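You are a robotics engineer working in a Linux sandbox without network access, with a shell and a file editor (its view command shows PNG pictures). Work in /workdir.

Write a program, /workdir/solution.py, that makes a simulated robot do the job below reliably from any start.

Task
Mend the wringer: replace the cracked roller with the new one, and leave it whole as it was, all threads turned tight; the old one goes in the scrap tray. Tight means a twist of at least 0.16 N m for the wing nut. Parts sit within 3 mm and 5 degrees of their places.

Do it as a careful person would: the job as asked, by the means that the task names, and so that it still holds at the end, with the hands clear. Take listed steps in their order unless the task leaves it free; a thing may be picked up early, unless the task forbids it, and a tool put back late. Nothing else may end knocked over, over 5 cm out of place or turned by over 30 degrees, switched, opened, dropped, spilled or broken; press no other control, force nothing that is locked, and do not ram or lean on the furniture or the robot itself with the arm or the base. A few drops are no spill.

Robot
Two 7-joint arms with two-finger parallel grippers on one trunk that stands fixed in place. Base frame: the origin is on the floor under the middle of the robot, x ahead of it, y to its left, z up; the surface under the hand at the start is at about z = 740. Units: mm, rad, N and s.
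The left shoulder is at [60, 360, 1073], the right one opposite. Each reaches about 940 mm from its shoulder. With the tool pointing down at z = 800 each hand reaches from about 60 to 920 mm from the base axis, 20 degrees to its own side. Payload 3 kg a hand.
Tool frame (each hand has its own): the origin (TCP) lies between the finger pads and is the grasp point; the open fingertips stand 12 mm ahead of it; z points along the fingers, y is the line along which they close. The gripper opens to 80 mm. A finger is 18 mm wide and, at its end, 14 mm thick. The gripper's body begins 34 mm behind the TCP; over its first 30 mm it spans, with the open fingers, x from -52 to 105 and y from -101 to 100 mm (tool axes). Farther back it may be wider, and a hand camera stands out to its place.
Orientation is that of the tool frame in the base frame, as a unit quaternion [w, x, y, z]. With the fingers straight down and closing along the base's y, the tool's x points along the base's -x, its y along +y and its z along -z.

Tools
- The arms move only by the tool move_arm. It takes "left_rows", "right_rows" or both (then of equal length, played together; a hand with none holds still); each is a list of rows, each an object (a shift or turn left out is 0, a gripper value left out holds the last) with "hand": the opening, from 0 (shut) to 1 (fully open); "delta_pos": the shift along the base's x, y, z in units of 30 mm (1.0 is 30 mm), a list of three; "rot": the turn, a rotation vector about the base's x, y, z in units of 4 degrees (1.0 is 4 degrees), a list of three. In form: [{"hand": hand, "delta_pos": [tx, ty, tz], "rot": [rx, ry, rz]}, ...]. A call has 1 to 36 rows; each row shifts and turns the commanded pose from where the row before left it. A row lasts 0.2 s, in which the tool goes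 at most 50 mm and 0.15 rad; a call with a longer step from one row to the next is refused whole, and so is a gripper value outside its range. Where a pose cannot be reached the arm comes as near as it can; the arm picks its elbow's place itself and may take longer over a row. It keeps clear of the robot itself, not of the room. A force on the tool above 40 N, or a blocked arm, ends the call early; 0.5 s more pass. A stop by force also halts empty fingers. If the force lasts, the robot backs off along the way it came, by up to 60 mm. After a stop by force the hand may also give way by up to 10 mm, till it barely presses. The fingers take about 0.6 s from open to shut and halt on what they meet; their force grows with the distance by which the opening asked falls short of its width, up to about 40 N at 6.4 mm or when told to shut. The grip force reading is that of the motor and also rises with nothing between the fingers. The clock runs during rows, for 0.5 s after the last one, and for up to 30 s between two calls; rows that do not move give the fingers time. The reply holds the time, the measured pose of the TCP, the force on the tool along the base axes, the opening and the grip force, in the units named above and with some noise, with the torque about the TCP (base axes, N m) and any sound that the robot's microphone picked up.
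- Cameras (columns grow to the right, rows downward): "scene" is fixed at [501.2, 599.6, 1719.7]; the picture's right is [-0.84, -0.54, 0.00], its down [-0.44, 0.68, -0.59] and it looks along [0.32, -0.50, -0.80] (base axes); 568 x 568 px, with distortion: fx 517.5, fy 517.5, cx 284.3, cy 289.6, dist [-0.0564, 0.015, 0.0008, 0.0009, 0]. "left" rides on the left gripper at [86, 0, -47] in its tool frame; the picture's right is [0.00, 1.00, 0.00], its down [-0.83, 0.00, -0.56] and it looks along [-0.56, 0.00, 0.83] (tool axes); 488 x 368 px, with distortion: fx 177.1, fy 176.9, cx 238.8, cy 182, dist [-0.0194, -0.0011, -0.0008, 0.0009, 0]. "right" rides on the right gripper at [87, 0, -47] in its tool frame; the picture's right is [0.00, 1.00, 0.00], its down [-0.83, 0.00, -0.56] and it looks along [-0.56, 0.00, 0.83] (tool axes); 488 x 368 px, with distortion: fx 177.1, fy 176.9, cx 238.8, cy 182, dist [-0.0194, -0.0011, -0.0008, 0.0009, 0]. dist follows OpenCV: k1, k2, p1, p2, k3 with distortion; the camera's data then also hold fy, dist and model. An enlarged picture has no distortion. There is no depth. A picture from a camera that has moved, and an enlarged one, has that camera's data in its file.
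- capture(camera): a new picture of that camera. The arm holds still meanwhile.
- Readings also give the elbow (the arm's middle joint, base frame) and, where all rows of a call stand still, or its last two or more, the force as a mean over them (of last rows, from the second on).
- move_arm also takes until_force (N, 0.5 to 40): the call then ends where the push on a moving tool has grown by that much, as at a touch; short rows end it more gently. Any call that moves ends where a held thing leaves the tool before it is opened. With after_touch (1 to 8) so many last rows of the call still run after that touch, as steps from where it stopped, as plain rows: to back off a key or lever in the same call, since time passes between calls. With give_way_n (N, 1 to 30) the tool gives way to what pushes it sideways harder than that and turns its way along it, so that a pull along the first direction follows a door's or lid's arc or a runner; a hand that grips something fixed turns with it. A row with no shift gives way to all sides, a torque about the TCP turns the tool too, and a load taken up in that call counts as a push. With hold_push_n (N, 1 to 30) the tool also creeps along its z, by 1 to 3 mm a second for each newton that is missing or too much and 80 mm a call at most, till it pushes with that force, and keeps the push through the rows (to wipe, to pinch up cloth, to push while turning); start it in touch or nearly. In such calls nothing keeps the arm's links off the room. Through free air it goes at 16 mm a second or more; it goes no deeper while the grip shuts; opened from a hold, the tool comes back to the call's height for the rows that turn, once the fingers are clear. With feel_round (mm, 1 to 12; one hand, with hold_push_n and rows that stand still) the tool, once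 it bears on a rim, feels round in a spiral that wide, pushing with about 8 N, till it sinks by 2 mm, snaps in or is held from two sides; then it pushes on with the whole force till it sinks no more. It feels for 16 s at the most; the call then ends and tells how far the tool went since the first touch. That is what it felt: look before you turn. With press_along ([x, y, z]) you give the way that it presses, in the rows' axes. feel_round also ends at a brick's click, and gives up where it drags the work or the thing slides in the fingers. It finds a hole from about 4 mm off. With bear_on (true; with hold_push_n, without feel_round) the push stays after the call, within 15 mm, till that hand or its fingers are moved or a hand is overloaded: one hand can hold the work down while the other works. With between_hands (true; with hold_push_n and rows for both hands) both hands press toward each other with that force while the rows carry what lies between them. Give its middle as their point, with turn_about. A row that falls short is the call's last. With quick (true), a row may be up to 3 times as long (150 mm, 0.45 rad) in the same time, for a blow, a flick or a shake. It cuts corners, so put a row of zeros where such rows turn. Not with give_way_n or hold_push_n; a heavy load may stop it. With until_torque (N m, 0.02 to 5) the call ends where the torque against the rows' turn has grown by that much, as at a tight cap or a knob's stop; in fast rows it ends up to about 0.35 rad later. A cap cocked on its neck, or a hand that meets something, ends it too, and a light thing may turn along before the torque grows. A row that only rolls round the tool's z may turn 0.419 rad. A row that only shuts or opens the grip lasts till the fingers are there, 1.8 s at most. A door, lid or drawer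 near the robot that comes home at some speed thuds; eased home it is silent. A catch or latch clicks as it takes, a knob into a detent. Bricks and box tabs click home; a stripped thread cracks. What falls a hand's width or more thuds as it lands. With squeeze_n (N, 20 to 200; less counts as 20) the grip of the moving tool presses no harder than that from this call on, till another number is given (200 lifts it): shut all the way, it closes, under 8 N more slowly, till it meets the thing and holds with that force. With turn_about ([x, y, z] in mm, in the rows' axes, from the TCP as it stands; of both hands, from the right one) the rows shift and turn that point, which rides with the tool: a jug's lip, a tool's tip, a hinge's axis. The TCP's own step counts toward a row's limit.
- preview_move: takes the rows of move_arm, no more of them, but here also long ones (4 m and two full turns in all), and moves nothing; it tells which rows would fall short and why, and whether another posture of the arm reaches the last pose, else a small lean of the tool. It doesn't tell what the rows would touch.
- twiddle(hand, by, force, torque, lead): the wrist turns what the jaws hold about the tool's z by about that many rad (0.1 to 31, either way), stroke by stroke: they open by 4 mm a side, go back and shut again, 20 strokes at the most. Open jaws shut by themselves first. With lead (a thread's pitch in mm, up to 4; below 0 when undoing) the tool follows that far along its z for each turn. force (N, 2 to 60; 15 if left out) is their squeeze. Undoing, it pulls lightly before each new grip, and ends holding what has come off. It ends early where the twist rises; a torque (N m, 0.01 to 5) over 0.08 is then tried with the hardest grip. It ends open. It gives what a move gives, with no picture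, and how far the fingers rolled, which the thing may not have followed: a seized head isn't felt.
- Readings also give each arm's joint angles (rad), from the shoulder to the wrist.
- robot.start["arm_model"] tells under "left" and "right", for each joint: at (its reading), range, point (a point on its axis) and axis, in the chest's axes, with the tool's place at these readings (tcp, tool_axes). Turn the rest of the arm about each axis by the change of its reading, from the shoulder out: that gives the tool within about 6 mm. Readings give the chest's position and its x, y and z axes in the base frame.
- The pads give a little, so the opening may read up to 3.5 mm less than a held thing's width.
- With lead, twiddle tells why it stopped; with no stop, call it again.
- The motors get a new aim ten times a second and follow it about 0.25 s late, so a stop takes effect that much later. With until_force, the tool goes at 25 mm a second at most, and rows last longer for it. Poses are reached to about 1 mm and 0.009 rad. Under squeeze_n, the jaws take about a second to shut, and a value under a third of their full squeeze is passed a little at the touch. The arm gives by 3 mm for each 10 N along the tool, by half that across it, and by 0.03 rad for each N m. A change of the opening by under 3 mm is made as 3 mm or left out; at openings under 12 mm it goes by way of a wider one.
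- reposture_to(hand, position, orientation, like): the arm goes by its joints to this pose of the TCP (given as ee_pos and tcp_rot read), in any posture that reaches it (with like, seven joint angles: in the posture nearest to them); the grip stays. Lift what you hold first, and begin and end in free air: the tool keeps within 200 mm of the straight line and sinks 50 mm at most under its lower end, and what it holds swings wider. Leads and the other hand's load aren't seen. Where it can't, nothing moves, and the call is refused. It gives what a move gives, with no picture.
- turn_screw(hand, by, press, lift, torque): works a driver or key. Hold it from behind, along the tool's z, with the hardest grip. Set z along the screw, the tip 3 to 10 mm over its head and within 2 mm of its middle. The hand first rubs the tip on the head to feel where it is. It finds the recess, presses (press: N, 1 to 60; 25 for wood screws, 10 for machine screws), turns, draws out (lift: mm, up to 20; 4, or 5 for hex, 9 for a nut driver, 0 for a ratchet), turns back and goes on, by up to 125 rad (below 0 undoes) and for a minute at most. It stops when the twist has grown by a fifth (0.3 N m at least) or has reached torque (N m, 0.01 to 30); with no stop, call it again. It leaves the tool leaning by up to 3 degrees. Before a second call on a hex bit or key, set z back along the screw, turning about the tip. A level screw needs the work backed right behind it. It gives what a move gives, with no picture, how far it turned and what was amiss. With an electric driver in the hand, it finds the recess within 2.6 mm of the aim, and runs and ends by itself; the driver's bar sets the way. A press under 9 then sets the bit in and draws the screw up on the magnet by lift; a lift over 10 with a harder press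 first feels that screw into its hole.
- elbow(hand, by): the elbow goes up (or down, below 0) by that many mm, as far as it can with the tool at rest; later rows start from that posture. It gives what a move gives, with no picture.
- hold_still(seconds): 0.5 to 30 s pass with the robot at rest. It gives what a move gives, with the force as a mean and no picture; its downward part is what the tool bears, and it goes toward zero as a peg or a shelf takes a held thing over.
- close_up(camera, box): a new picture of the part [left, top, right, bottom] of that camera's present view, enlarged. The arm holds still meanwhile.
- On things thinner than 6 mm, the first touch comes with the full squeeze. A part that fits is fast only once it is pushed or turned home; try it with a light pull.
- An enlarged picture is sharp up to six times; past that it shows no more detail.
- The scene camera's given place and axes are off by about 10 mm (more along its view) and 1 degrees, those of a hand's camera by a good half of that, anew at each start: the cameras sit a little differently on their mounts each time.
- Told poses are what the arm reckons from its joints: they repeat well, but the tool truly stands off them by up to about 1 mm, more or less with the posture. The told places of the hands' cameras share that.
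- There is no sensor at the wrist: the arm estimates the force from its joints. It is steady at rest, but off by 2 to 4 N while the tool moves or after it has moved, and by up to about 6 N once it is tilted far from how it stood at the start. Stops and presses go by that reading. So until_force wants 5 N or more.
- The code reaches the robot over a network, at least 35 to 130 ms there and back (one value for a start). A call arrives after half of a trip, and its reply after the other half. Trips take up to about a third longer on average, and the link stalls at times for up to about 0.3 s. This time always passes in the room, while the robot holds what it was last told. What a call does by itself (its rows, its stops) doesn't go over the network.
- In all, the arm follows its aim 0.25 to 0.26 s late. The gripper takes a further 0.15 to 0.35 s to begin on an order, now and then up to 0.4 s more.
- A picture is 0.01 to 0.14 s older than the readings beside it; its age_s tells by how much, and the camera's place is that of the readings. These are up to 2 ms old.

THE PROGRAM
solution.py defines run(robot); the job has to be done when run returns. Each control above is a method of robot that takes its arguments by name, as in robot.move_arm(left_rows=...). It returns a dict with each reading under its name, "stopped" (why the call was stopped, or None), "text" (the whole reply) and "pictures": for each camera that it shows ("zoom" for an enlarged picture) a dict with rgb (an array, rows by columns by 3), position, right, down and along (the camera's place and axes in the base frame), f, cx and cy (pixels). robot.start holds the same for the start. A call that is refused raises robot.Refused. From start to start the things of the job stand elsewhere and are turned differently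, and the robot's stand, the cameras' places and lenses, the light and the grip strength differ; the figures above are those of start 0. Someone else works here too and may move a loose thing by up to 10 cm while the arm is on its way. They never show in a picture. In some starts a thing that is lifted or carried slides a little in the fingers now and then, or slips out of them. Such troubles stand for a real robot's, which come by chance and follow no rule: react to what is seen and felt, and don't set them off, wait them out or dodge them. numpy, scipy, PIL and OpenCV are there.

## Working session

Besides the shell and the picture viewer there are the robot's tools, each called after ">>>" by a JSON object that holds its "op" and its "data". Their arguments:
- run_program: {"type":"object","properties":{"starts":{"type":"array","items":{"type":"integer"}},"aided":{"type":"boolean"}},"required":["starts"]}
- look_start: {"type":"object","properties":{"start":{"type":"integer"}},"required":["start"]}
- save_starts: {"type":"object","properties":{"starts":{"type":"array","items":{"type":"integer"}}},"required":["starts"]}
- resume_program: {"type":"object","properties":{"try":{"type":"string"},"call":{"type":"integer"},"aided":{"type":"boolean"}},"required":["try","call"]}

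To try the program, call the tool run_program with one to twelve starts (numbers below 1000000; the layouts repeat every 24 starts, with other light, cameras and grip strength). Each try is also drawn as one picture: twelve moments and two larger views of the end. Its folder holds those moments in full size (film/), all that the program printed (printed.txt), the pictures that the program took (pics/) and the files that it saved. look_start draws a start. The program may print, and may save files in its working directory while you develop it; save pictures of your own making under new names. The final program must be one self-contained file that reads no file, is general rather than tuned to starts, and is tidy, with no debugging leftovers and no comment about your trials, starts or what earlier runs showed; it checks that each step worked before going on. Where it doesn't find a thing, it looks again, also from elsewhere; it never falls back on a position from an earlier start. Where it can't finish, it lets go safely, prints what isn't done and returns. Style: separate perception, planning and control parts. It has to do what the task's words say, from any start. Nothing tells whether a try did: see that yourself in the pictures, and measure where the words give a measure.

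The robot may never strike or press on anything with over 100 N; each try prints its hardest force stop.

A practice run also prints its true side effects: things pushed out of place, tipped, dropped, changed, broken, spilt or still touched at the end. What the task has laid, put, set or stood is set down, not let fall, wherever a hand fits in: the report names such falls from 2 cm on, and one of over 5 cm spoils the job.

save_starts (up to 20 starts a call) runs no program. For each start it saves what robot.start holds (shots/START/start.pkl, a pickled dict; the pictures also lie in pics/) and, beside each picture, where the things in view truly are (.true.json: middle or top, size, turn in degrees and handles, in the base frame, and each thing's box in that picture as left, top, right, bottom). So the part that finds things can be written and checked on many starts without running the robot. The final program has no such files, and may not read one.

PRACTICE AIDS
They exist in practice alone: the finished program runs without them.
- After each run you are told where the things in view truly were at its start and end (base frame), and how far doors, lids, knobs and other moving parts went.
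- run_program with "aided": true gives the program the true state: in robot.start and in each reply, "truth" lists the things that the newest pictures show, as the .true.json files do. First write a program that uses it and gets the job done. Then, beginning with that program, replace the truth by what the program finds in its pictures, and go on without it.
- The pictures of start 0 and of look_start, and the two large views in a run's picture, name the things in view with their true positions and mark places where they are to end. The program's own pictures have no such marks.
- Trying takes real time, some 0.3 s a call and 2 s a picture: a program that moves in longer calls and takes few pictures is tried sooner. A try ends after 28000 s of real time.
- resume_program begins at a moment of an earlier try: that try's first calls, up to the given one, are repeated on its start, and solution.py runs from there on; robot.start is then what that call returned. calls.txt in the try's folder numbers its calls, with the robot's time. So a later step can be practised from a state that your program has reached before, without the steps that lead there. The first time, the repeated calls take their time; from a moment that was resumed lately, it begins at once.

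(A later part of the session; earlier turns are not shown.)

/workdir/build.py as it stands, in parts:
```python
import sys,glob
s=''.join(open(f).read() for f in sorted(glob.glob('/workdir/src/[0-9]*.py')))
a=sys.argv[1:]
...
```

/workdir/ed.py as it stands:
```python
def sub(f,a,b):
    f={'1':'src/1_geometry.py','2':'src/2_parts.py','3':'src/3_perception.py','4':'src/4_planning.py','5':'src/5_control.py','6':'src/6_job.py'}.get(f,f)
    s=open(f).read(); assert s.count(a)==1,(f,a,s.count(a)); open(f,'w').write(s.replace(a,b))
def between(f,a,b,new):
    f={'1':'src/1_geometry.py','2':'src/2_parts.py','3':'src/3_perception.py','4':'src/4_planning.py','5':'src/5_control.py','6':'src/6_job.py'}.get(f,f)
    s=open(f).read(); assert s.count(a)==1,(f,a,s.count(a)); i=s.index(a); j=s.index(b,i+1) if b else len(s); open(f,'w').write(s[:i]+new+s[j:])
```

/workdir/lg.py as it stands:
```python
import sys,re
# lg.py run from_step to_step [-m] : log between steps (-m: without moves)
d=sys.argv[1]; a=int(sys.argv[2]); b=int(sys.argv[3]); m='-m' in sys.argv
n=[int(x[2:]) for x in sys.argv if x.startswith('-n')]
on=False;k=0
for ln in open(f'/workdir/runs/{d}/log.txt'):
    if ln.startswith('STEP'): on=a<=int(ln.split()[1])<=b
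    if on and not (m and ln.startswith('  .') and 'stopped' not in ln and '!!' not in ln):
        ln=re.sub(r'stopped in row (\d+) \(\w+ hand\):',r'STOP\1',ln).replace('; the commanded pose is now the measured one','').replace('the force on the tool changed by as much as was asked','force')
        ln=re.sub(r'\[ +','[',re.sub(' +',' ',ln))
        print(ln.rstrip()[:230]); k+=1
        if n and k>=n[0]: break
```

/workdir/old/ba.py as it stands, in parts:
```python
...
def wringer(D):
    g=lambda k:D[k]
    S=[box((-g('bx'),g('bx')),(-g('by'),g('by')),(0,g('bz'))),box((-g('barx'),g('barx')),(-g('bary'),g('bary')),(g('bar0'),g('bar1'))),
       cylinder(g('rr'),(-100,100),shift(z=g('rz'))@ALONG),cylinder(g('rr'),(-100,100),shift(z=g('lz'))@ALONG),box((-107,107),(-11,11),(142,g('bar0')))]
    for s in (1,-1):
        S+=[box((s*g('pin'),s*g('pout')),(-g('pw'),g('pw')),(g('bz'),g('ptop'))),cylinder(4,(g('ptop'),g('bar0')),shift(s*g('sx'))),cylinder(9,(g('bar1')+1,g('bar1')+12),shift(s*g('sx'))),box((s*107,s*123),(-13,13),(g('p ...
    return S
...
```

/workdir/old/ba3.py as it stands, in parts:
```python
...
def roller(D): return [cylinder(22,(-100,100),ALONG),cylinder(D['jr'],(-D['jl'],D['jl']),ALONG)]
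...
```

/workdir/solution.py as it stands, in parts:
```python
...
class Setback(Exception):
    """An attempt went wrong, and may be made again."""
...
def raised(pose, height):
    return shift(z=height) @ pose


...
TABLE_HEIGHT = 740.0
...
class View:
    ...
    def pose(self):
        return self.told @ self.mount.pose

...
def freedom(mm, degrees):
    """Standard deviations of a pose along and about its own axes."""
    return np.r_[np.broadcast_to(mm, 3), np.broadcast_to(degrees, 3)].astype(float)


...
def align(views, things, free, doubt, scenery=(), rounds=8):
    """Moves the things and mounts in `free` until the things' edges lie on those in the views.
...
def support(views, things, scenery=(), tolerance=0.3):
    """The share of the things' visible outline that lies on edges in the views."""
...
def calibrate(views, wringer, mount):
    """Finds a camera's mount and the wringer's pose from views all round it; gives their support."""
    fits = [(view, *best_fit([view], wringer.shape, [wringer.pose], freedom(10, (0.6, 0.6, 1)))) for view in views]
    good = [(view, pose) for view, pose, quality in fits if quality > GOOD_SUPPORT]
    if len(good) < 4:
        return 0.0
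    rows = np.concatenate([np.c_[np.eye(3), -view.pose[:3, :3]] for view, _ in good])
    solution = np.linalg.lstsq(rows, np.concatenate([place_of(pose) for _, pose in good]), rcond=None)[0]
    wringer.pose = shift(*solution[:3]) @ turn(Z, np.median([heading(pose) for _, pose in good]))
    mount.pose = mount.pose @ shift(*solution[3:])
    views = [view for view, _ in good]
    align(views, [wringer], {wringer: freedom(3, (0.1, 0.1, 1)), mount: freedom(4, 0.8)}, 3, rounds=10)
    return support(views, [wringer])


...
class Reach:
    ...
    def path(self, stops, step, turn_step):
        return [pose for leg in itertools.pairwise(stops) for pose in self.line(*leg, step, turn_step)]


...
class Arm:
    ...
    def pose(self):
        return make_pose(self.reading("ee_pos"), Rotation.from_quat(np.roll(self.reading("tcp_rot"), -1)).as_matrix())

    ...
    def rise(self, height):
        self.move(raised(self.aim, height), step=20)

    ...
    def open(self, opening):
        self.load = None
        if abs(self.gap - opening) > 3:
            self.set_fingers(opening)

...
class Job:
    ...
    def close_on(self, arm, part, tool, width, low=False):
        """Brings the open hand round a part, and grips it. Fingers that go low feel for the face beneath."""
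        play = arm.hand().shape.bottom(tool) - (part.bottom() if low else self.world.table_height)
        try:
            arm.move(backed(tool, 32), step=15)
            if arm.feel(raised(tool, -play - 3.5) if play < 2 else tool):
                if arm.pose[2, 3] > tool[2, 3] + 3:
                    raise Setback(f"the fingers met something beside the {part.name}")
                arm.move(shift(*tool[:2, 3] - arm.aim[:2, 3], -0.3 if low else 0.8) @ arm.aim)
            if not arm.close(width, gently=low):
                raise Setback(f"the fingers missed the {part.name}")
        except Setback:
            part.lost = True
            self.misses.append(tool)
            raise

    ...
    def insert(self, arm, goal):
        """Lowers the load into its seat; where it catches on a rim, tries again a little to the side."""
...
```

```bash
cd /workdir && cat > /tmp/e2.py <<'EOF'
import sys
sys.path.insert(0,'/workdir')
from ed import *
sub('3','''    """Finds a camera's mount and the wringer's pose from views all round it; gives their support."""''',
'''    """Finds a camera's mount and the wringer's pose from views all round it; gives their support.

    Views from above tell the height only weakly, so that is drawn toward the nominal one.
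    """''')
sub('3','''    return support(views, [wringer])''','''    wringer.pose = raised(wringer.pose, np.clip(0.8 * (TABLE_HEIGHT - wringer.pose[2, 3]), -2.5, 2.5))
    align(views, [wringer], {wringer: freedom((1, 1, 0.005), (0.1, 0.1, 0.5)), mount: freedom(3, 0.4)}, 2)
    return support(views, [wringer])''')
sub('6','''                if arm.pose[2, 3] > tool[2, 3] + 3:''','''                if arm.pose[2, 3] > tool[2, 3] + 3 + 0.5 * len(self.misses):''')
EOF
python3 /tmp/e2.py; cat build.py; python3 build.py resume=049_start144:5 stop=6
cat >> solution.py <<'EOF'

_bot=Job.bring_over_tray
def _drop(self,roller):
    arm,goal=_bot(self,roller)
    arm.rise(25); arm.open(60); arm.rise(30); roller.lost=True
    Job.bring_over_tray=_bot
    raise Setback('drill: let fall over the tray')
Job.bring_over_tray=_drop
EOF
```

```text
import sys,glob
s=''.join(open(f).read() for f in sorted(glob.glob('/workdir/src/[0-9]*.py')))
a=sys.argv[1:]
if a[:1]!=['final']:
    h=open('/workdir/harness.py').read()
    for x in a:
        k,v=x.split('=')
        if k=='resume':
            d,n=v.split(':'); h=h.replace('RESUME=None',f'RESUME=({d!r},{n})')
            import pickle; print('resume at call',pickle.load(open(f'/workdir/runs/{d}/state{n}.pkl','rb'))['calls'])
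        if k in('seq','drill'): h=h.replace(k.upper()+'=None',f'{k.upper()}=[{v}]')
        if k=='stop': h=h.replace('STOP=None',f'STOP={v}')
    s+=h
open('/workdir/solution.py','w').write(s); compile(s,'solution.py','exec'); print(len(s.split('\n')),'lines')
resume at call 236
2295 lines
```

>>> {"op": "resume_program", "data": {"try": "049_start144", "call": 236}}

```text
start 144: the program ran to its end; ended at 486 s after 34 calls; force stops 0; side effects: none; picture: runs/050_start144/film.png
truly, at the start (base frame, mm): new roller middle [678.0, 302.0, 766.0], turned -142.0 degrees; bearing yoke middle [770.0, 0.0, 875.0], turned -90.0 degrees; pressure bar middle [770.0, 0.0, 906.0], turned -90.0 degrees; wing nut middle [770.0, 134.0, 926.0], turned -90.0 degrees; wing nut middle [770.0, -134.0, 926.0], turned -90.0 degrees; cracked roller middle [770.0, 0.0, 844.0], turned -90.0 degrees; scrap top [835.0, -327.0, 744.0], turned 9.0 degrees
truly, at the end (base frame, mm): new roller middle [678.0, 302.0, 766.0], turned -142.0 degrees; bearing yoke middle [819.0, 514.0, 763.0], turned -30.0 degrees; pressure bar middle [808.0, -518.0, 748.0], turned -165.0 degrees; wing nut middle [662.0, 130.0, 751.0], turned 150.0 degrees; wing nut middle [663.0, -206.0, 751.0], turned 0.0 degrees; cracked roller middle [835.0, -326.0, 766.0], turned 9.0 degrees; scrap top [835.0, -327.0, 744.0], turned 9.0 degrees; scrap tray middle [835.0, -327.0, 752.0], turned 9.0 degrees; wringer crank middle [770.0, -18.0, 797.0], turned to -0.8 degrees (shut 0.0, open 360.0)
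truly, parts that move: wringer crank turns from 0 (shut) to 360 (open) degrees: 0 at the start, -0.8 to 0 on the way, -0.8 at the end
Setback (put the cracked roller in the scrap tray): drill: let fall over the tray.
The wringer is mended.
```

```bash
cd /workdir && python3 lg.py 050_start144 5 5 | grep -v sightings | cut -c1-170 | tail -22; grep -n "drawn toward" src/3_perception.py; grep -n "len(self.misses)" src/6_job.py
```

```text
 .244 t442 r n4 [762.5 12.4 876.4] y89.8 F[-2.2 -2. 1.9] Tz0.41 g65.8 j7=-0.86
 .245 t445 r n14 [769.7 12.6 845.6] y89.8 F[-1. -3.7 1.4] Tz0.39 g65.8 j7=-0.87
 .246 t447 r n1 [769.4 12.6 845.5] y89.8 F[-1. -3.7 1.1] Tz0.38 g43.0 j7=-0.87
 .247 t453 r n25 [769.5 11.9 920.8] y89.8 F[-0.5 -1.9 -4.4] Tz0.21 g43.0 j7=-0.89
 fit3 inspect_grip roller q=0.99 [769.5 0.7 919.8|89.9 p0.6 r-12.0] from [769.6 0.8 919.0|89.8 p-0.1 r-12.0] n5 0.5s
 .249 t462 r n36 [756.5 -311.4 820.9] y153.0 F[-0.3 -0.5 -2.9] Tz0.36 g43.0 j7=-2.35
 .250 t464 r n7 [824.2 -329.1 803.3] y-171.2 F[0. -1. -3.2] Tz0.30 g43.0 j7=-3.00
 fit4 inspect_grip roller q=0.99 [834.9 -327.4 802.3|-171.2 p1.0 r0.3] from [834.9 -327.5 801.4|-171.2 p0.4 r0.3] n5 0.5s
 .252 t466 r n2 [824.1 -329.2 803.3] y-171.3 F[0. -1. -3.] Tz0.29 g43.0 j7=-3.00
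 .253 t467 r n3 [823.4 -329.3 828.4] y-171.3 F[-0.6 -0.1 -3.1] Tz0.12 g43.0 j7=-3.01
 .254 t468 r n1 [823.6 -329.2 829.1] y-170.9 F[-0.3 -1.6 1.1] Tz0.18 g60.2 j7=-3.02
 .255 t469 r n3 [823.5 -329.3 858.7] y-170.9 F[-0.6 -1.4 0.2] Tz0.14 g60.2 j7=-3.02
Setback (put the cracked roller in the scrap tray): drill: let fall over the tray.
 .256 t470 l n1 [560.3 400.2 1089.9] y0.2 F[-0.8 0.1 -0.5] Tz0.01 g53.9 j7=-0.08
 .257 t472 r n4 [824. -329.7 904.1] y-170.9 F[-0.7 -0.8 0.3] Tz0.35 g60.2 j7=-3.03
 .259 t478 r n28 [766.3 -329.8 979.3] y0.0 F[1. -2.8 -0.3] Tz0.42 g60.2 j7=0.09
 .266 t483 r n13 [812.1 -389.7 958.2] y70.1 F[1.2 -0.6 -0.9] Tz0.31 g60.2 j7=-1.13
 fit9 <genexpr> roller q=0.89 [834.5 -326.8 766.6|8.8 p0.4 r-3.3] from [834.7 -326.5 767.0|9.0 p1.0 r0.4] n1 0.1s
 .269 t486 r n13 [798.2 -327.9 916.5] y0.1 F[0.2 -0.9 1.2] Tz0.29 g60.2 j7=0.09
 fit10 revisit tray q=0.93 [835.3 -327.5 740.2|9.1 p-0.5 r0.0] from [835.3 -327.2 740.0|9.0 p-0.5 r0.1] n1 0.1s
 done [834.5 -326.8 766.6|8.8 p0.4 r-3.3] truth []
The wringer is mended.
321:    Views from above tell the height only weakly, so that is drawn toward the nominal one.
320:                if arm.pose[2, 3] > tool[2, 3] + 3 + 0.5 * len(self.misses):
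```

```bash
cd /workdir && python3 build.py && grep -c "_drop" solution.py; cp -r src old/src_v9
```

```text
2295 lines
0
```

>>> {"op": "run_program", "data": {"starts": [153,154,155,156,157,158,159,160,161,162,163,164]}}

```text
start 153: the program ran to its end; ended at 1064 s after 575 calls; force stops 0; side effects: none; picture: runs/051_start153/film.png
truly, at the start (base frame, mm): new roller middle [711.0, 282.0, 770.0], turned 21.0 degrees; bearing yoke middle [720.0, -50.0, 875.0], turned -90.0 degrees; pressure bar middle [720.0, -50.0, 906.0], turned -90.0 degrees; wing nut middle [720.0, 84.0, 926.0], turned -90.0 degrees; wing nut middle [720.0, -184.0, 926.0], turned -90.0 degrees; cracked roller middle [720.0, -50.0, 844.0], turned -90.0 degrees; scrap top [837.0, -385.0, 744.0], turned -1.0 degrees
truly, at the end (base frame, mm): new roller middle [720.0, -51.0, 844.0], turned 90.0 degrees; bearing yoke middle [720.0, -49.0, 875.0], turned -90.0 degrees; pressure bar middle [719.0, -49.0, 906.0], turned -90.0 degrees; wing nut middle [720.0, 84.0, 926.0], turned 23.0 degrees; wing nut middle [720.0, -184.0, 926.0], turned -45.0 degrees; cracked roller middle [837.0, -385.0, 766.0], turned -1.0 degrees; scrap top [838.0, -385.0, 744.0], turned -1.0 degrees; scrap tray middle [838.0, -385.0, 752.0], turned -1.0 degrees
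truly, parts that move: wringer crank turns from 0 (shut) to 360 (open) degrees: 0 at the start, -0.6 to 0 on the way, -0.6 at the end
The wringer is mended.

start 154: the program ran to its end; ended at 1009 s after 548 calls; force stops 0; side effects: none; picture: runs/051_start154/film.png
truly, at the start (base frame, mm): new roller middle [696.0, 404.0, 762.0], turned 78.0 degrees; bearing yoke middle [770.0, 50.0, 875.0], turned -90.0 degrees; pressure bar middle [770.0, 50.0, 906.0], turned -90.0 degrees; wing nut middle [770.0, 184.0, 926.0], turned -90.0 degrees; wing nut middle [770.0, -84.0, 926.0], turned -90.0 degrees; cracked roller middle [770.0, 50.0, 844.0], turned -90.0 degrees; scrap top [820.0, -282.0, 744.0], turned -25.0 degrees
truly, at the end (base frame, mm): new roller middle [769.0, 50.0, 844.0], turned 90.0 degrees; bearing yoke middle [770.0, 50.0, 874.0], turned -90.0 degrees; pressure bar middle [770.0, 50.0, 906.0], turned -90.0 degrees; wing nut middle [770.0, 184.0, 926.0], turned 39.0 degrees; wing nut middle [770.0, -84.0, 926.0], turned -18.0 degrees; cracked roller middle [819.0, -283.0, 766.0], turned -25.0 degrees; scrap top [820.0, -282.0, 744.0], turned -25.0 degrees; scrap tray middle [820.0, -282.0, 752.0], turned -25.0 degrees
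truly, parts that move: wringer crank turns from 0 (shut) to 360 (open) degrees: 0 at the start, -0.3 to 0 on the way, -0.3 at the end
The wringer is mended.

start 155: the program ran to its end; ended at 1043 s after 561 calls; force stops 0; side effects: none; picture: runs/051_start155/film.png
truly, at the start (base frame, mm): new roller middle [627.0, 331.0, 762.0], turned 107.0 degrees; bearing yoke middle [720.0, 0.0, 875.0], turned -90.0 degrees; pressure bar middle [720.0, 0.0, 906.0], turned -90.0 degrees; wing nut middle [720.0, 134.0, 926.0], turned -90.0 degrees; wing nut middle [720.0, -134.0, 926.0], turned -90.0 degrees; cracked roller middle [720.0, 0.0, 844.0], turned -90.0 degrees; scrap top [706.0, -369.0, 744.0], turned -2.0 degrees; wringer crank middle [720.0, -18.0, 797.0], turned to 0.0 degrees (shut 0.0, open 360.0)
truly, at the end (base frame, mm): new roller middle [720.0, -1.0, 844.0], turned 90.0 degrees; bearing yoke middle [720.0, -1.0, 875.0], turned -90.0 degrees; pressure bar middle [719.0, 1.0, 906.0], turned -90.0 degrees; wing nut middle [720.0, 134.0, 926.0], turned 25.0 degrees; wing nut middle [720.0, -134.0, 926.0], turned -70.0 degrees; cracked roller middle [708.0, -367.0, 766.0], turned 178.0 degrees; scrap top [706.0, -369.0, 744.0], turned -2.0 degrees; scrap tray middle [706.0, -369.0, 752.0], turned -2.0 degrees
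truly, parts that move: wringer crank turns from 0 (shut) to 360 (open) degrees: 0 at the start, 0 to 0.7 on the way, 0.7 at the end
The wringer is mended.

start 156: the program ran to its end; ended at 1051 s after 560 calls; force stops 0; side effects: none; picture: runs/051_start156/film.png
truly, at the start (base frame, mm): new roller middle [850.0, 290.0, 770.0], turned -81.0 degrees; bearing yoke middle [770.0, 50.0, 875.0], turned -90.0 degrees; pressure bar middle [770.0, 50.0, 906.0], turned -90.0 degrees; wing nut middle [770.0, 184.0, 926.0], turned -90.0 degrees; wing nut middle [770.0, -84.0, 926.0], turned -90.0 degrees; cracked roller middle [770.0, 50.0, 844.0], turned -90.0 degrees; scrap top [853.0, -316.0, 744.0], turned -5.0 degrees; wringer crank middle [770.0, 32.0, 797.0], turned to 0.0 degrees (shut 0.0, open 360.0)
truly, at the end (base frame, mm): new roller middle [770.0, 50.0, 844.0], turned -90.0 degrees; bearing yoke middle [770.0, 50.0, 874.0], turned -90.0 degrees; pressure bar middle [770.0, 50.0, 905.0], turned -90.0 degrees; wing nut middle [770.0, 184.0, 926.0], turned 36.0 degrees; wing nut middle [770.0, -84.0, 926.0], turned 134.0 degrees; cracked roller middle [842.0, -316.0, 766.0], turned -5.0 degrees; scrap top [853.0, -316.0, 744.0], turned -5.0 degrees
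truly, parts that move: wringer crank turns from 0 (shut) to 360 (open) degrees: 0 at the start, 0 to 0.1 on the way, 0.1 at the end
The wringer is mended.

start 157: the program ran to its end; ended at 1013 s after 562 calls; force stops 0; side effects: none; picture: runs/051_start157/film.png
truly, at the start (base frame, mm): new roller middle [639.0, 444.0, 767.0], turned 134.0 degrees; bearing yoke middle [720.0, 100.0, 875.0], turned -90.0 degrees; pressure bar middle [720.0, 100.0, 906.0], turned -90.0 degrees; wing nut middle [720.0, 234.0, 926.0], turned -90.0 degrees; wing nut middle [720.0, -34.0, 926.0], turned -90.0 degrees; cracked roller middle [720.0, 100.0, 844.0], turned -90.0 degrees; scrap top [736.0, -223.0, 744.0], turned -14.0 degrees
truly, at the end (base frame, mm): new roller middle [719.0, 99.0, 844.0], turned 90.0 degrees; bearing yoke middle [720.0, 100.0, 875.0], turned -90.0 degrees; pressure bar middle [720.0, 100.0, 906.0], turned -90.0 degrees; wing nut middle [720.0, 234.0, 926.0], turned 51.0 degrees; wing nut middle [720.0, -34.0, 926.0], turned 162.0 degrees; cracked roller middle [735.0, -224.0, 766.0], turned 165.0 degrees; scrap top [736.0, -223.0, 744.0], turned -14.0 degrees; scrap tray middle [736.0, -223.0, 752.0], turned -14.0 degrees
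truly, parts that move: wringer crank turns from 0 (shut) to 360 (open) degrees: 0 at the start, -0.4 to 0 on the way, -0.4 at the end
The wringer is mended.

start 158: the program ran to its end; ended at 1080 s after 591 calls; force stops 0; side effects: none; picture: runs/051_start158/film.png
truly, at the start (base frame, mm): new roller middle [638.0, 41.0, 762.0], turned 97.0 degrees; bearing yoke middle [720.0, -100.0, 875.0], turned -90.0 degrees; pressure bar middle [720.0, -100.0, 906.0], turned -90.0 degrees; wing nut middle [720.0, 34.0, 926.0], turned -90.0 degrees; wing nut middle [720.0, -234.0, 926.0], turned -90.0 degrees; cracked roller middle [720.0, -100.0, 844.0], turned -90.0 degrees; scrap top [688.0, -405.0, 744.0], turned -16.0 degrees
truly, at the end (base frame, mm): new roller middle [721.0, -101.0, 844.0], turned 90.0 degrees; bearing yoke middle [720.0, -100.0, 875.0], turned -90.0 degrees; pressure bar middle [719.0, -100.0, 906.0], turned -90.0 degrees; wing nut middle [720.0, 34.0, 926.0], turned 26.0 degrees; wing nut middle [720.0, -234.0, 926.0], turned 154.0 degrees; cracked roller middle [687.0, -405.0, 766.0], turned 164.0 degrees; scrap top [688.0, -405.0, 744.0], turned -16.0 degrees; scrap tray middle [688.0, -405.0, 752.0], turned -16.0 degrees; wringer crank middle [720.0, -118.0, 797.0], turned to 0.0 degrees (shut 0.0, open 360.0)
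truly, parts that move: wringer crank turns from 0 (shut) to 360 (open) degrees: 0 at the start, 0 to 0 on the way, 0 at the end
Setback (take off the right wing nut): the right wing nut slipped out of the fingers.
Setback (screw on the left wing nut): the thread of the left wing nut did not catch.
The wringer is mended.

start 159: the program ran to its end; ended at 1220 s after 686 calls; force stops 1, the hardest at 40 N; side effects: none; picture: runs/051_start159/film.png
truly, at the start (base frame, mm): new roller middle [629.0, 483.0, 762.0], turned 73.0 degrees; bearing yoke middle [720.0, 50.0, 875.0], turned -90.0 degrees; pressure bar middle [720.0, 50.0, 906.0], turned -90.0 degrees; wing nut middle [720.0, 184.0, 926.0], turned -90.0 degrees; wing nut middle [720.0, -84.0, 926.0], turned -90.0 degrees; cracked roller middle [720.0, 50.0, 844.0], turned -90.0 degrees; scrap top [841.0, -309.0, 744.0], turned -17.0 degrees
truly, at the end (base frame, mm): new roller middle [719.0, 50.0, 844.0], turned 90.0 degrees; bearing yoke middle [720.0, 50.0, 875.0], turned -90.0 degrees; pressure bar middle [721.0, 49.0, 906.0], turned -90.0 degrees; wing nut middle [720.0, 184.0, 926.0], turned -11.0 degrees; wing nut middle [720.0, -84.0, 926.0], turned -15.0 degrees; cracked roller middle [841.0, -305.0, 766.0], turned -17.0 degrees; scrap top [841.0, -309.0, 744.0], turned -17.0 degrees
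truly, parts that move: wringer crank turns from 0 (shut) to 360 (open) degrees: 0 at the start, 0 to 0 on the way, -0 at the end
Setback (take off the left wing nut): the left wing nut slipped out of the fingers.
Setback (fit the pressure bar): stopped in row 4 (left hand): the held thing left the tool; the commanded pose is now the measured one.
Setback (backing off): the pressure bar slipped out of the fingers.
Setback (fit the pressure bar): the pressure bar slipped out of the fingers.
TRACE slide_clear ['right', 'left wing nut', 0]
Setback (screw on the left wing nut): stopped in row 13 (right hand): the held thing left the tool; the commanded pose is now the measured one.
Setback (screw on the right wing nut): the fingers missed the right wing nut.
The wringer is mended.

start 160: the program ran to its end; ended at 1046 s after 571 calls; force stops 0; side effects: none; picture: runs/051_start160/film.png
truly, at the start (base frame, mm): new roller middle [725.0, 363.0, 769.0], turned 81.0 degrees; bearing yoke middle [720.0, -50.0, 875.0], turned -90.0 degrees; pressure bar middle [720.0, -50.0, 906.0], turned -90.0 degrees; wing nut middle [720.0, 84.0, 926.0], turned -90.0 degrees; wing nut middle [720.0, -184.0, 926.0], turned -90.0 degrees; cracked roller middle [720.0, -50.0, 844.0], turned -90.0 degrees; scrap top [771.0, -373.0, 744.0], turned 24.0 degrees
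truly, at the end (base frame, mm): new roller middle [720.0, -49.0, 844.0], turned -90.0 degrees; bearing yoke middle [720.0, -50.0, 874.0], turned -90.0 degrees; pressure bar middle [721.0, -49.0, 905.0], turned -90.0 degrees; wing nut middle [720.0, 84.0, 926.0], turned 24.0 degrees; wing nut middle [720.0, -184.0, 926.0], turned 164.0 degrees; cracked roller middle [772.0, -374.0, 766.0], turned -156.0 degrees; scrap top [771.0, -373.0, 744.0], turned 24.0 degrees; scrap tray middle [771.0, -373.0, 752.0], turned 24.0 degrees
truly, parts that move: wringer crank turns from 0 (shut) to 360 (open) degrees: 0 at the start, 0 to 0 on the way, -0 at the end
The wringer is mended.

start 161: the program ran to its end; ended at 1047 s after 583 calls; force stops 0; side effects: none; picture: runs/051_start161/film.png
truly, at the start (base frame, mm): new roller middle [670.0, 128.0, 762.0], turned -7.0 degrees; bearing yoke middle [720.0, -100.0, 875.0], turned -90.0 degrees; pressure bar middle [720.0, -100.0, 906.0], turned -90.0 degrees; wing nut middle [720.0, 34.0, 926.0], turned -90.0 degrees; wing nut middle [720.0, -234.0, 926.0], turned -90.0 degrees; cracked roller middle [720.0, -100.0, 844.0], turned -90.0 degrees; scrap top [712.0, -394.0, 744.0], turned 8.0 degrees; wringer crank middle [720.0, -118.0, 797.0], turned to 0.0 degrees (shut 0.0, open 360.0)
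truly, at the end (base frame, mm): new roller middle [721.0, -100.0, 844.0], turned -90.0 degrees; bearing yoke middle [720.0, -100.0, 875.0], turned -90.0 degrees; pressure bar middle [720.0, -100.0, 906.0], turned -90.0 degrees; wing nut middle [720.0, 34.0, 926.0], turned -11.0 degrees; wing nut middle [720.0, -234.0, 926.0], turned 143.0 degrees; cracked roller middle [712.0, -393.0, 766.0], turned 8.0 degrees; scrap top [712.0, -394.0, 744.0], turned 8.0 degrees; scrap tray middle [712.0, -394.0, 752.0], turned 8.0 degrees; wringer crank middle [720.0, -118.0, 797.0], turned to -0.4 degrees (shut 0.0, open 360.0)
truly, parts that move: wringer crank turns from 0 (shut) to 360 (open) degrees: 0 at the start, -0.4 to 0 on the way, -0.4 at the end
Setback (fit the bearing yoke): the bearing yoke does not go in.
The wringer is mended.

start 162: the program ran to its end; ended at 996 s after 557 calls; force stops 0; side effects: none; picture: runs/051_start162/film.png
truly, at the start (base frame, mm): new roller middle [574.0, 314.0, 762.0], turned 87.0 degrees; bearing yoke middle [720.0, -50.0, 875.0], turned -90.0 degrees; pressure bar middle [720.0, -50.0, 906.0], turned -90.0 degrees; wing nut middle [720.0, 84.0, 926.0], turned -90.0 degrees; wing nut middle [720.0, -184.0, 926.0], turned -90.0 degrees; cracked roller middle [720.0, -50.0, 844.0], turned -90.0 degrees; scrap top [795.0, -366.0, 744.0], turned -5.0 degrees
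truly, at the end (base frame, mm): new roller middle [720.0, -51.0, 844.0], turned 90.0 degrees; bearing yoke middle [720.0, -49.0, 875.0], turned -90.0 degrees; pressure bar middle [719.0, -49.0, 906.0], turned -90.0 degrees; wing nut middle [720.0, 84.0, 926.0], turned 63.0 degrees; wing nut middle [720.0, -184.0, 926.0], turned -22.0 degrees; cracked roller middle [798.0, -365.0, 766.0], turned 175.0 degrees; scrap top [795.0, -366.0, 744.0], turned -5.0 degrees; scrap tray middle [795.0, -366.0, 752.0], turned -5.0 degrees
truly, parts that move: wringer crank turns from 0 (shut) to 360 (open) degrees: 0 at the start, 0 to 0 on the way, 0 at the end
The wringer is mended.

start 163: the program ran to its end; ended at 1350 s after 812 calls; force stops 0; side effects: none; picture: runs/051_start163/film.png
truly, at the start (base frame, mm): new roller middle [705.0, 256.0, 768.0], turned 165.0 degrees; bearing yoke middle [770.0, -50.0, 875.0], turned -90.0 degrees; pressure bar middle [770.0, -50.0, 906.0], turned -90.0 degrees; wing nut middle [770.0, 84.0, 926.0], turned -90.0 degrees; wing nut middle [770.0, -184.0, 926.0], turned -90.0 degrees; cracked roller middle [770.0, -50.0, 844.0], turned -90.0 degrees; scrap top [773.0, -372.0, 744.0], turned -11.0 degrees
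truly, at the end (base frame, mm): new roller middle [771.0, -51.0, 844.0], turned 90.0 degrees; bearing yoke middle [769.0, -50.0, 874.0], turned -90.0 degrees; pressure bar middle [769.0, -50.0, 905.0], turned -90.0 degrees; wing nut middle [770.0, 84.0, 926.0], turned 64.0 degrees; wing nut middle [770.0, -184.0, 926.0], turned 158.0 degrees; cracked roller middle [778.0, -365.0, 766.0], turned 169.0 degrees; scrap top [776.0, -365.0, 744.0], turned -11.0 degrees; scrap tray middle [776.0, -365.0, 752.0], turned -11.0 degrees
truly, parts that move: wringer crank turns from 0 (shut) to 360 (open) degrees: 0 at the start, -0.2 to 0 on the way, -0.1 at the end
Setback (check the work): the cracked roller is not in the tray.
Setback (check the work): the cracked roller is not in the tray.
Setback (check the work): the cracked roller is not in the tray.
Setback (check the work): the cracked roller is not in the tray.
Setback (check the work): the cracked roller is not in the tray.
Setback (check the work): the cracked roller is not in the tray.
Setback (check the work): the cracked roller is not in the tray.
Setback (check the work): the cracked roller is not in the tray.
Setback (check the work): the cracked roller is not in the tray.
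Setback (check the work): the cracked roller is not in the tray.
Stopped: could not check the work. Not done: check the work.

start 164: the program ran to its end; ended at 1044 s after 590 calls; force stops 0; side effects: none; picture: runs/051_start164/film.png
truly, at the start (base frame, mm): new roller middle [636.0, 220.0, 767.0], turned -30.0 degrees; bearing yoke middle [720.0, -100.0, 875.0], turned -90.0 degrees; pressure bar middle [720.0, -100.0, 906.0], turned -90.0 degrees; wing nut middle [720.0, 34.0, 926.0], turned -90.0 degrees; wing nut middle [720.0, -234.0, 926.0], turned -90.0 degrees; cracked roller middle [720.0, -100.0, 844.0], turned -90.0 degrees; scrap top [694.0, -395.0, 744.0], turned -16.0 degrees; scrap tray middle [694.0, -395.0, 752.0], turned -16.0 degrees
truly, at the end (base frame, mm): new roller middle [721.0, -99.0, 844.0], turned -90.0 degrees; bearing yoke middle [720.0, -100.0, 874.0], turned -90.0 degrees; pressure bar middle [720.0, -99.0, 905.0], turned -90.0 degrees; wing nut middle [720.0, 34.0, 926.0], turned 26.0 degrees; wing nut middle [720.0, -234.0, 926.0], turned 66.0 degrees; cracked roller middle [697.0, -396.0, 766.0], turned 164.0 degrees; scrap top [694.0, -395.0, 744.0], turned -16.0 degrees; scrap tray middle [694.0, -395.0, 752.0], turned -16.0 degrees; wringer crank middle [720.0, -118.0, 797.0], turned to 0.1 degrees (shut 0.0, open 360.0)
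truly, parts that move: wringer crank turns from 0 (shut) to 360 (open) degrees: 0 at the start, 0 to 0.1 on the way, 0.1 at the end
The wringer is mended.
```

```bash
cd /workdir; python3 lg.py 051_start163 14 14 -m -n40 | cut -c1-170; python3 lg.py 051_start163 5 5 -m | cut -c1-170
```

```text
STEP 14 check the work call 559 t=1045.0
 fit80 revisit tray q=0.96 [771.8 -373.5 736.7|168.6 p-0.7 r-0.1] from [774.1 -370.5 737.9|168.7 p-0.1 r-0.3] n1 0.1s
 fit81 revisit roller q=0.83 [770.0 -370.3 767.4|-11.0 p-0.6 r0.3] from [773.8 -370.9 767.0|-10.9 p-1.0 r0.3] n1 0.1s
 fit82 revisit tray q=0.97 [771.7 -373.3 736.4|168.6 p-0.9 r-0.1] from [771.8 -373.5 736.7|168.6 p-0.7 r-0.1] n1 0.1s
 fit83 confirm roller q=0.97 [770.7 -370.2 768.0|-10.8 p-0.4 r0.1] from [770.0 -370.3 767.4|-11.0 p-0.6 r0.0] n2 0.1s
 fit84 inspect_grip roller q=1.00 [770.2 -370.2 790.7|-11.0 p-0.0 r0.1] from [770.2 -370.2 792.1|-10.9 p-0.5 r0.1] n5 0.2s
 fit85 inspect_grip roller q=0.99 [772.1 -373.7 797.5|-11.4 p0.7 r0.3] from [771.2 -373.6 798.4|-11.2 p0.9 r0.2] n5 0.2s
 fit86 confirm tray q=0.89 [772.3 -373.6 736.5|168.7 p-0.6 r-0.1] from [771.7 -373.3 736.4|168.6 p-0.9 r-0.1] n1 0.1s
 .580 t1074 r n16 [772.7 -373.8 775.6] y-11.6 F[-1. -0.7 -2.8] Tz0.21 g43.3 j7=0.15 STOP11 force; the commanded pose now lies on the row's line, as far along as
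 fit87 confirm roller q=0.97 [772.8 -373.8 767.9|-11.6 p-0.6 r-0.2] from [772.3 -373.7 768.0|-11.5 p0.4 r-0.2] n2 0.1s
 fit88 confirm tray q=0.96 [773.7 -375.8 736.8|168.7 p-0.4 r-0.2] from [772.3 -373.6 736.5|168.7 p-0.6 r-0.1] n1 0.1s
Setback (check the work): the cracked roller is not in the tray.
 fit89 revisit tray q=0.96 [771.7 -374.9 736.4|168.5 p-0.8 r-0.1] from [773.7 -375.8 736.8|168.7 p-0.4 r-0.2] n1 0.1s
 fit90 revisit roller q=0.90 [772.3 -374.2 768.1|-11.7 p-0.2 r-0.3] from [772.8 -373.8 767.9|-11.6 p-0.6 r-0.2] n1 0.1s
 fit91 revisit tray q=0.97 [771.7 -374.9 736.2|168.6 p-1.0 r-0.1] from [771.7 -374.9 736.4|168.5 p-0.8 r-0.1] n1 0.1s
 fit92 confirm roller q=0.96 [772.7 -374.0 768.1|-11.6 p-0.6 r0.0] from [772.3 -374.2 768.1|-11.7 p-0.2 r0.0] n2 0.1s
 fit93 inspect_grip roller q=1.00 [772.0 -374.2 789.3|-11.6 p-0.2 r0.1] from [772.0 -374.3 790.7|-11.7 p-0.8 r0.1] n5 0.2s
 fit94 inspect_grip roller q=1.00 [771.4 -374.9 796.4|-11.8 p1.6 r0.4] from [771.3 -375.2 798.3|-11.7 p0.8 r0.3] n5 0.2s
 fit95 confirm tray q=0.94 [775.5 -368.1 736.4|168.6 p-0.6 r-0.1] from [771.7 -374.9 736.2|168.6 p-1.0 r-0.1] n1 0.0s
 .605 t1103 r n16 [776.1 -368.3 777.1] y-11.1 F[0.9 0.2 -3.4] Tz0.20 g42.9 j7=0.16 STOP11 force; the commanded pose now lies on the row's line, as far along as
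 fit96 confirm roller q=0.97 [774.7 -371.2 768.0|-11.1 p-0.7 r0.0] from [775.3 -368.2 767.9|-11.1 p0.2 r-0.1] n2 0.1s
 fit97 confirm tray q=0.95 [774.9 -369.5 736.7|169.0 p-0.4 r-0.1] from [775.5 -368.1 736.4|168.6 p-0.6 r-0.1] n1 0.1s
Setback (check the work): the cracked roller is not in the tray.
 fit98 revisit tray q=0.96 [773.1 -368.7 736.4|168.8 p-0.8 r-0.0] from [774.9 -369.5 736.7|169.0 p-0.4 r-0.1] n1 0.1s
 fit99 revisit roller q=0.88 [774.0 -371.2 768.2|-11.2 p-0.4 r0.0] from [774.7 -371.2 768.0|-11.1 p-0.7 r0.0] n1 0.1s
 fit100 revisit tray q=0.96 [773.4 -368.8 736.3|168.7 p-0.9 r-0.0] from [773.1 -368.7 736.4|168.8 p-0.8 r-0.0] n1 0.1s
 fit101 confirm roller q=0.95 [774.7 -371.1 767.9|-11.1 p-0.6 r0.0] from [774.0 -371.2 768.2|-11.2 p-0.4 r0.0] n2 0.1s
 fit102 inspect_grip roller q=1.00 [774.6 -370.5 790.9|-11.1 p-0.5 r0.1] from [774.6 -370.5 791.7|-11.0 p-0.7 r0.0] n5 0.2s
 fit103 inspect_grip roller q=1.00 [774.4 -368.8 797.6|-11.7 p0.5 r0.1] from [773.4 -368.5 798.1|-11.6 p0.9 r0.1] n5 0.3s
 fit104 confirm tray q=0.89 [776.2 -366.7 736.4|168.8 p-0.6 r-0.1] from [773.4 -368.8 736.3|168.7 p-0.9 r-0.0] n1 0.1s
 .630 t1132 r n16 [777. -367.1 775.8] y-11.2 F[-1.9 -0.9 -2.2] Tz0.05 g43.3 j7=0.15 STOP11 force; the commanded pose now lies on the row's line, as far along as
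 fit105 confirm roller q=0.93 [776.7 -366.5 767.8|-11.1 p-0.7 r-0.0] from [776.0 -366.9 767.7|-11.1 p0.3 r-0.0] n2 0.1s
 fit106 confirm tray q=0.96 [776.3 -368.6 736.7|168.9 p-0.4 r-0.1] from [776.2 -366.7 736.4|168.8 p-0.6 r-0.1] n1 0.1s
Setback (check the work): the cracked roller is not in the tray.
 fit107 revisit tray q=0.96 [773.8 -367.5 736.4|168.7 p-0.8 r0.1] from [776.3 -368.6 736.7|168.9 p-0.4 r-0.1] n1 0.1s
 fit108 revisit roller q=0.89 [776.1 -366.5 767.9|-11.3 p-0.4 r-0.1] from [776.7 -366.5 767.8|-11.1 p-0.7 r-0.0] n1 0.1s
 fit109 revisit tray q=0.96 [773.9 -367.7 736.2|168.7 p-0.9 r0.1] from [773.8 -367.5 736.4|168.7 p-0.8 r0.1] n1 0.1s
 fit110 confirm roller q=0.91 [776.4 -366.6 767.8|-11.1 p-0.8 r0.0] from [776.1 -366.5 767.9|-11.3 p-0.4 r0.0] n2 0.1s
 .646 t1150 r n14 [776.8 -366.8 777.4] y-11.1 F[-0.2 -0.7 1.3] Tz0.05 g66.3 j7=0.15 STOP14 force; the commanded pose now lies on the row's line, as far along as
 fit111 inspect_grip roller q=0.92 [774.8 -366.4 791.6|-11.4 p-0.4 r0.0] from [776.0 -366.1 792.8|-11.1 p-0.9 r0.0] n5 0.3s
STEP 5 put the cracked roller in the scrap tray call 243 t=419.9
 fit47 revisit tray q=0.93 [772.3 -372.3 740.6|168.5 p1.0 r-0.3] from [766.6 -368.0 740.4|169.4 p0.3 r-0.3] n1 0.0s
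 fit48 confirm roller q=0.85 [770.0 -49.8 844.3|89.8 p0.1 r-6.0] from [770.0 -50.4 844.0|89.9 p0.0 r-6.0] n1 0.1s
 fit49 inspect_grip roller q=0.98 [770.6 -49.4 919.2|90.0 p1.6 r-5.9] from [770.3 -49.5 919.9|89.8 p0.2 r-5.9] n5 0.2s
 fit50 inspect_grip roller q=0.91 [771.9 -371.7 803.1|-11.4 p-1.9 r0.1] from [771.9 -371.6 802.2|-11.4 p-1.1 r0.1] n5 0.2s
 fit51 confirm tray q=0.85 [773.1 -370.7 739.4|169.1 p0.5 r-0.4] from [772.3 -372.3 740.6|168.5 p1.0 r-0.3] n1 0.0s
 .261 t461 r n16 [784.9 -373.6 767.1] y-10.9 F[-0.3 -0.7 -2.9] Tz0.09 g43.3 j7=0.11 STOP14 force; the commanded pose now lies on the row's line, as far along as
 fit52 confirm roller q=0.99 [773.8 -370.9 767.0|-10.9 p-1.0 r0.3] from [772.9 -371.3 766.1|-10.8 p-0.2 r0.3] n2 0.1s
 fit53 confirm tray q=0.97 [774.1 -370.5 737.9|168.7 p-0.1 r-0.3] from [773.1 -370.7 739.4|169.1 p0.5 r-0.4] n1 0.1s
 done [773.8 -370.9 767.0|-10.9 p-1.0 r0.3] truth []
```

```bash
cd /workdir && python3 lg.py 051_start161 7 7 | cut -c1-150; grep -n "40 N\|force on the tool passed\|above" runs/051_start159/log.txt | cut -c1-260
```

```text
STEP 7 fit the bearing yoke call 289 t=505.4
 .290 t510 l n17 [560.7 399. 1090.2] y-0.0 F[0.1 0.4 0.9] Tz-0.09 g28.8 j7=-0.08
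 .291 t511 r n1 [719.9 -75.3 915.5] y90.1 F[2.2 -0.1 -0.4] Tz0.01 g43.6 j7=-1.03
 .292 t513 r n8 [568.7 -106.6 846.7] y90.1 F[0.9 -0.9 -0.8] Tz0.16 g43.6 j7=-0.92
 fit55 confirm yoke q=0.98 [568.9 -107.0 763.0|90.3 p-0.2 r0.0] from [568.8 -107.1 762.9|90.3 p-0.2 r0.0] n1 0.1s
 .294 t515 r n4 [569. -107. 809.] y90.2 F[1. 0.6 -0.1] Tz0.30 g43.6 j7=-0.90
 .295 t518 r n13 [569. -106.3 777. ] y90.2 F[1.6 -0.1 1. ] Tz0.17 g43.6 j7=-0.87
 .296 t520 r n1 [568.9 -106.2 777. ] y90.2 F[1.7 0. 1. ] Tz0.14 g22.0 j7=-0.87
 .297 t523 r n12 [569. -106.8 802.2] y90.2 F[1.9 0.2 -1.8] Tz-0.07 g22.0 j7=-0.89
 fit56 inspect_grip yoke q=1.00 [569.5 -107.5 788.3|90.0 p0.2 r-0.0] from [569.5 -107.5 788.4|90.2 p-0.2 r0.0] n5 0.3s
 .299 t528 r n21 [720.3 -98.7 934.9] y90.1 F[0.7 -0.3 -1.7] Tz0.16 g22.0 j7=-1.06
 fit57 inspect_grip yoke q=0.98 [720.7 -98.0 921.4|90.0 p0.7 r-0.3] from [720.7 -99.4 921.4|90.2 p0.2 r-0.3] n5 0.3s
 .301 t530 r n2 [720.2 -98.7 934.9] y90.1 F[0.7 -0.2 -1.6] Tz0.16 g22.0 j7=-1.06
 .303 t534 l n17 [715.6 67.6 1002.9] y-85.2 F[0.8 -1.3 -0.2] Tz-0.07 g28.8 j7=-1.01
 .306 t537 l n12 [597.7 70.3 1051. ] y-25.0 F[0.8 -0.6 0.9] Tz-0.10 g28.8 j7=0.14
 fit58 sight yoke q=0.92 [720.6 -100.3 922.0|89.8 p0.2 r-0.4] from [720.1 -99.4 920.8|90.2 p0.2 r-0.2] n1 0.1s
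 .308 t538 r n3 [719.5 -97.3 919.8] y90.1 F[1. -0.1 -0.4] Tz0.26 g22.0 j7=-1.06
 .309 t540 r n16 [719.6 -97.3 915.6] y90.1 F[1. -0.1 0.5] Tz0.32 g22.0 j7=-1.06 STOP3 force; the commanded pose now lies on the row's line, as far alo
 .310 t540 r n2 [719.4 -97.4 922. ] y90.1 F[0.2 0. -2. ] Tz0.00 g22.0 j7=-1.06
 .311 t542 r n2 [719.4 -96.7 920.2] y90.6 F[0. -0.7 -2.2] Tz0.06 g22.0 j7=-1.07
 .312 t543 r n16 [719.8 -96.8 915.8] y90.6 F[0.3 -0.3 0. ] Tz0.16 g22.0 j7=-1.07 STOP4 force; the commanded pose now lies on the row's line, as far al
 .313 t544 r n2 [719.9 -96.7 921.5] y90.6 F[1.2 0.3 -3.5] Tz-0.06 g22.0 j7=-1.07
 .314 t545 r n2 [720.5 -99.3 919.3] y90.1 F[0.4 0.9 -2.1] Tz0.14 g22.0 j7=-1.06
 .315 t546 r n16 [720.6 -99.3 915.6] y90.0 F[0.3 0.3 -0.4] Tz0.22 g22.0 j7=-1.06 STOP4 force; the commanded pose now lies on the row's line, as far al
 .316 t547 r n2 [719.7 -98.5 921.7] y90.0 F[0.9 0.5 -1.8] Tz0.04 g22.0 j7=-1.06
 .317 t548 r n2 [719.1 -95.5 919.5] y90.2 F[1.4 0.5 -1.7] Tz0.07 g22.0 j7=-1.06
 .318 t549 r n16 [719.8 -95.7 915.5] y90.2 F[1.4 0.7 -0.5] Tz0.19 g22.0 j7=-1.06 STOP3 force; the commanded pose now lies on the row's line, as far al
 .319 t550 r n2 [719.5 -95.4 921.2] y90.0 F[1. 0.3 -1.8] Tz0.02 g22.0 j7=-1.06
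 .320 t551 r n2 [719.7 -99.6 920.3] y90.5 F[1.1 -0.4 -1.7] Tz0.11 g22.0 j7=-1.07
 .321 t552 r n16 [720. -100.1 915.5] y90.5 F[1.6 -0.6 -0.2] Tz0.24 g22.0 j7=-1.07 STOP4 force; the commanded pose now lies on the row's line, as far a
 .322 t553 r n2 [720. -99.9 921.2] y90.5 F[0.8 -0.2 -3.4] Tz-0.03 g22.0 j7=-1.07
 .323 t554 r n2 [718.3 -97.5 920.1] y90.5 F[1.9 -0.6 -2.7] Tz0.13 g22.0 j7=-1.07
 .324 t556 r n16 [718.1 -98.1 913.6] y90.5 F[1.5 0.1 -0.8] Tz0.26 g22.0 j7=-1.07 STOP4 force; the commanded pose now lies on the row's line, as far al
 .325 t557 r n2 [718.7 -97.8 922.7] y90.2 F[0.8 -0.1 -2.3] Tz0.16 g22.0 j7=-1.06
 .326 t558 r n2 [720.5 -97.2 920. ] y90.2 F[1.3 0.9 -2.1] Tz0.11 g22.0 j7=-1.06
 .327 t559 r n16 [720.6 -97. 915.4] y90.2 F[1.9 0.6 0.3] Tz0.18 g22.0 j7=-1.06 STOP4 force; the commanded pose now lies on the row's line, as far alon
 .328 t560 r n2 [720.5 -97.2 921.5] y90.1 F[1.4 0.9 -2.6] Tz-0.02 g22.0 j7=-1.06
Setback (fit the bearing yoke): the bearing yoke does not go in.
 .329 t561 l n1 [597.8 70.3 1051. ] y-25.0 F[-0.2 -2.3 1.9] Tz0.04 g53.6 j7=0.14
 .330 t562 r n4 [721.1 -97.1 951.4] y90.1 F[1.3 0.4 -2.5] Tz0.07 g22.0 j7=-1.07
 .331 t564 r n4 [719.9 -97.8 933.3] y90.2 F[1.4 1.1 -0.4] Tz0.12 g22.0 j7=-1.07
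 fit59 inspect_grip yoke q=0.98 [720.3 -100.8 919.8|90.1 p0.3 r0.2] from [720.7 -99.4 920.5|89.9 p-0.0 r0.3] n5 0.3s
 .333 t565 r n2 [720.1 -97.8 933.5] y90.2 F[1.4 1. -0.3] Tz0.12 g22.0 j7=-1.07
 .335 t568 l n12 [715.6 68.2 1002.4] y-85.0 F[1.5 -2.4 -1.1] Tz-0.08 g53.6 j7=-1.02
 .338 t571 l n11 [597.9 70. 1051.1] y-24.7 F[-0.2 -1.7 1. ] Tz0.03 g53.6 j7=0.14
 fit60 sight yoke q=0.94 [720.4 -99.9 921.3|89.8 p-0.1 r0.1] from [720.5 -99.6 920.7|89.9 p-0.0 r0.2] n1 0.1s
 .340 t573 r n2 [720.1 -98. 919.1] y90.6 F[0.8 1. -0.5] Tz0.09 g22.0 j7=-1.07
 .341 t576 r n16 [719.7 -97.8 888.2] y90.3 F[1.5 0.2 1. ] Tz0.15 g22.0 j7=-1.06 STOP14 force; the commanded pose now lies on the row's line, as far al
 .342 t577 r n1 [719.7 -97.9 888.2] y90.3 F[1.6 0.2 0.9] Tz0.23 g33.8 j7=-1.06
 .343 t579 r n6 [720. -97.8 957.9] y90.3 F[0.8 0.3 -0.7] Tz0.01 g33.8 j7=-1.08
 .345 t580 l n4 [598. 69.9 1051.1] y-24.8 F[-1.3 -1.9 0. ] Tz-0.02 g53.6 j7=0.14
 .348 t583 l n12 [715.9 67.2 1002.5] y-84.9 F[-1.2 -1.6 -0.2] Tz-0.01 g53.6 j7=-1.03
 fit61 sight yoke q=0.93 [719.8 -99.5 875.6|90.1 p0.1 r-0.3] from [720.1 -99.7 876.0|90.0 p0.3 r-0.0] n1 0.2s
 done [719.8 -99.5 875.6|90.1 p0.1 r-0.3] truth []
545:  .527 t902 r n1 [ 615.5 -163.5  752.6] y0.5 F[ 1.1 -1.7  1.6] Tz-0.11 g32.1 j7=0.26 stopped in row 1 (right hand): the force on the tool passed its limit at 40 N (the readings are from after the stop); the commanded pose is now the me
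```

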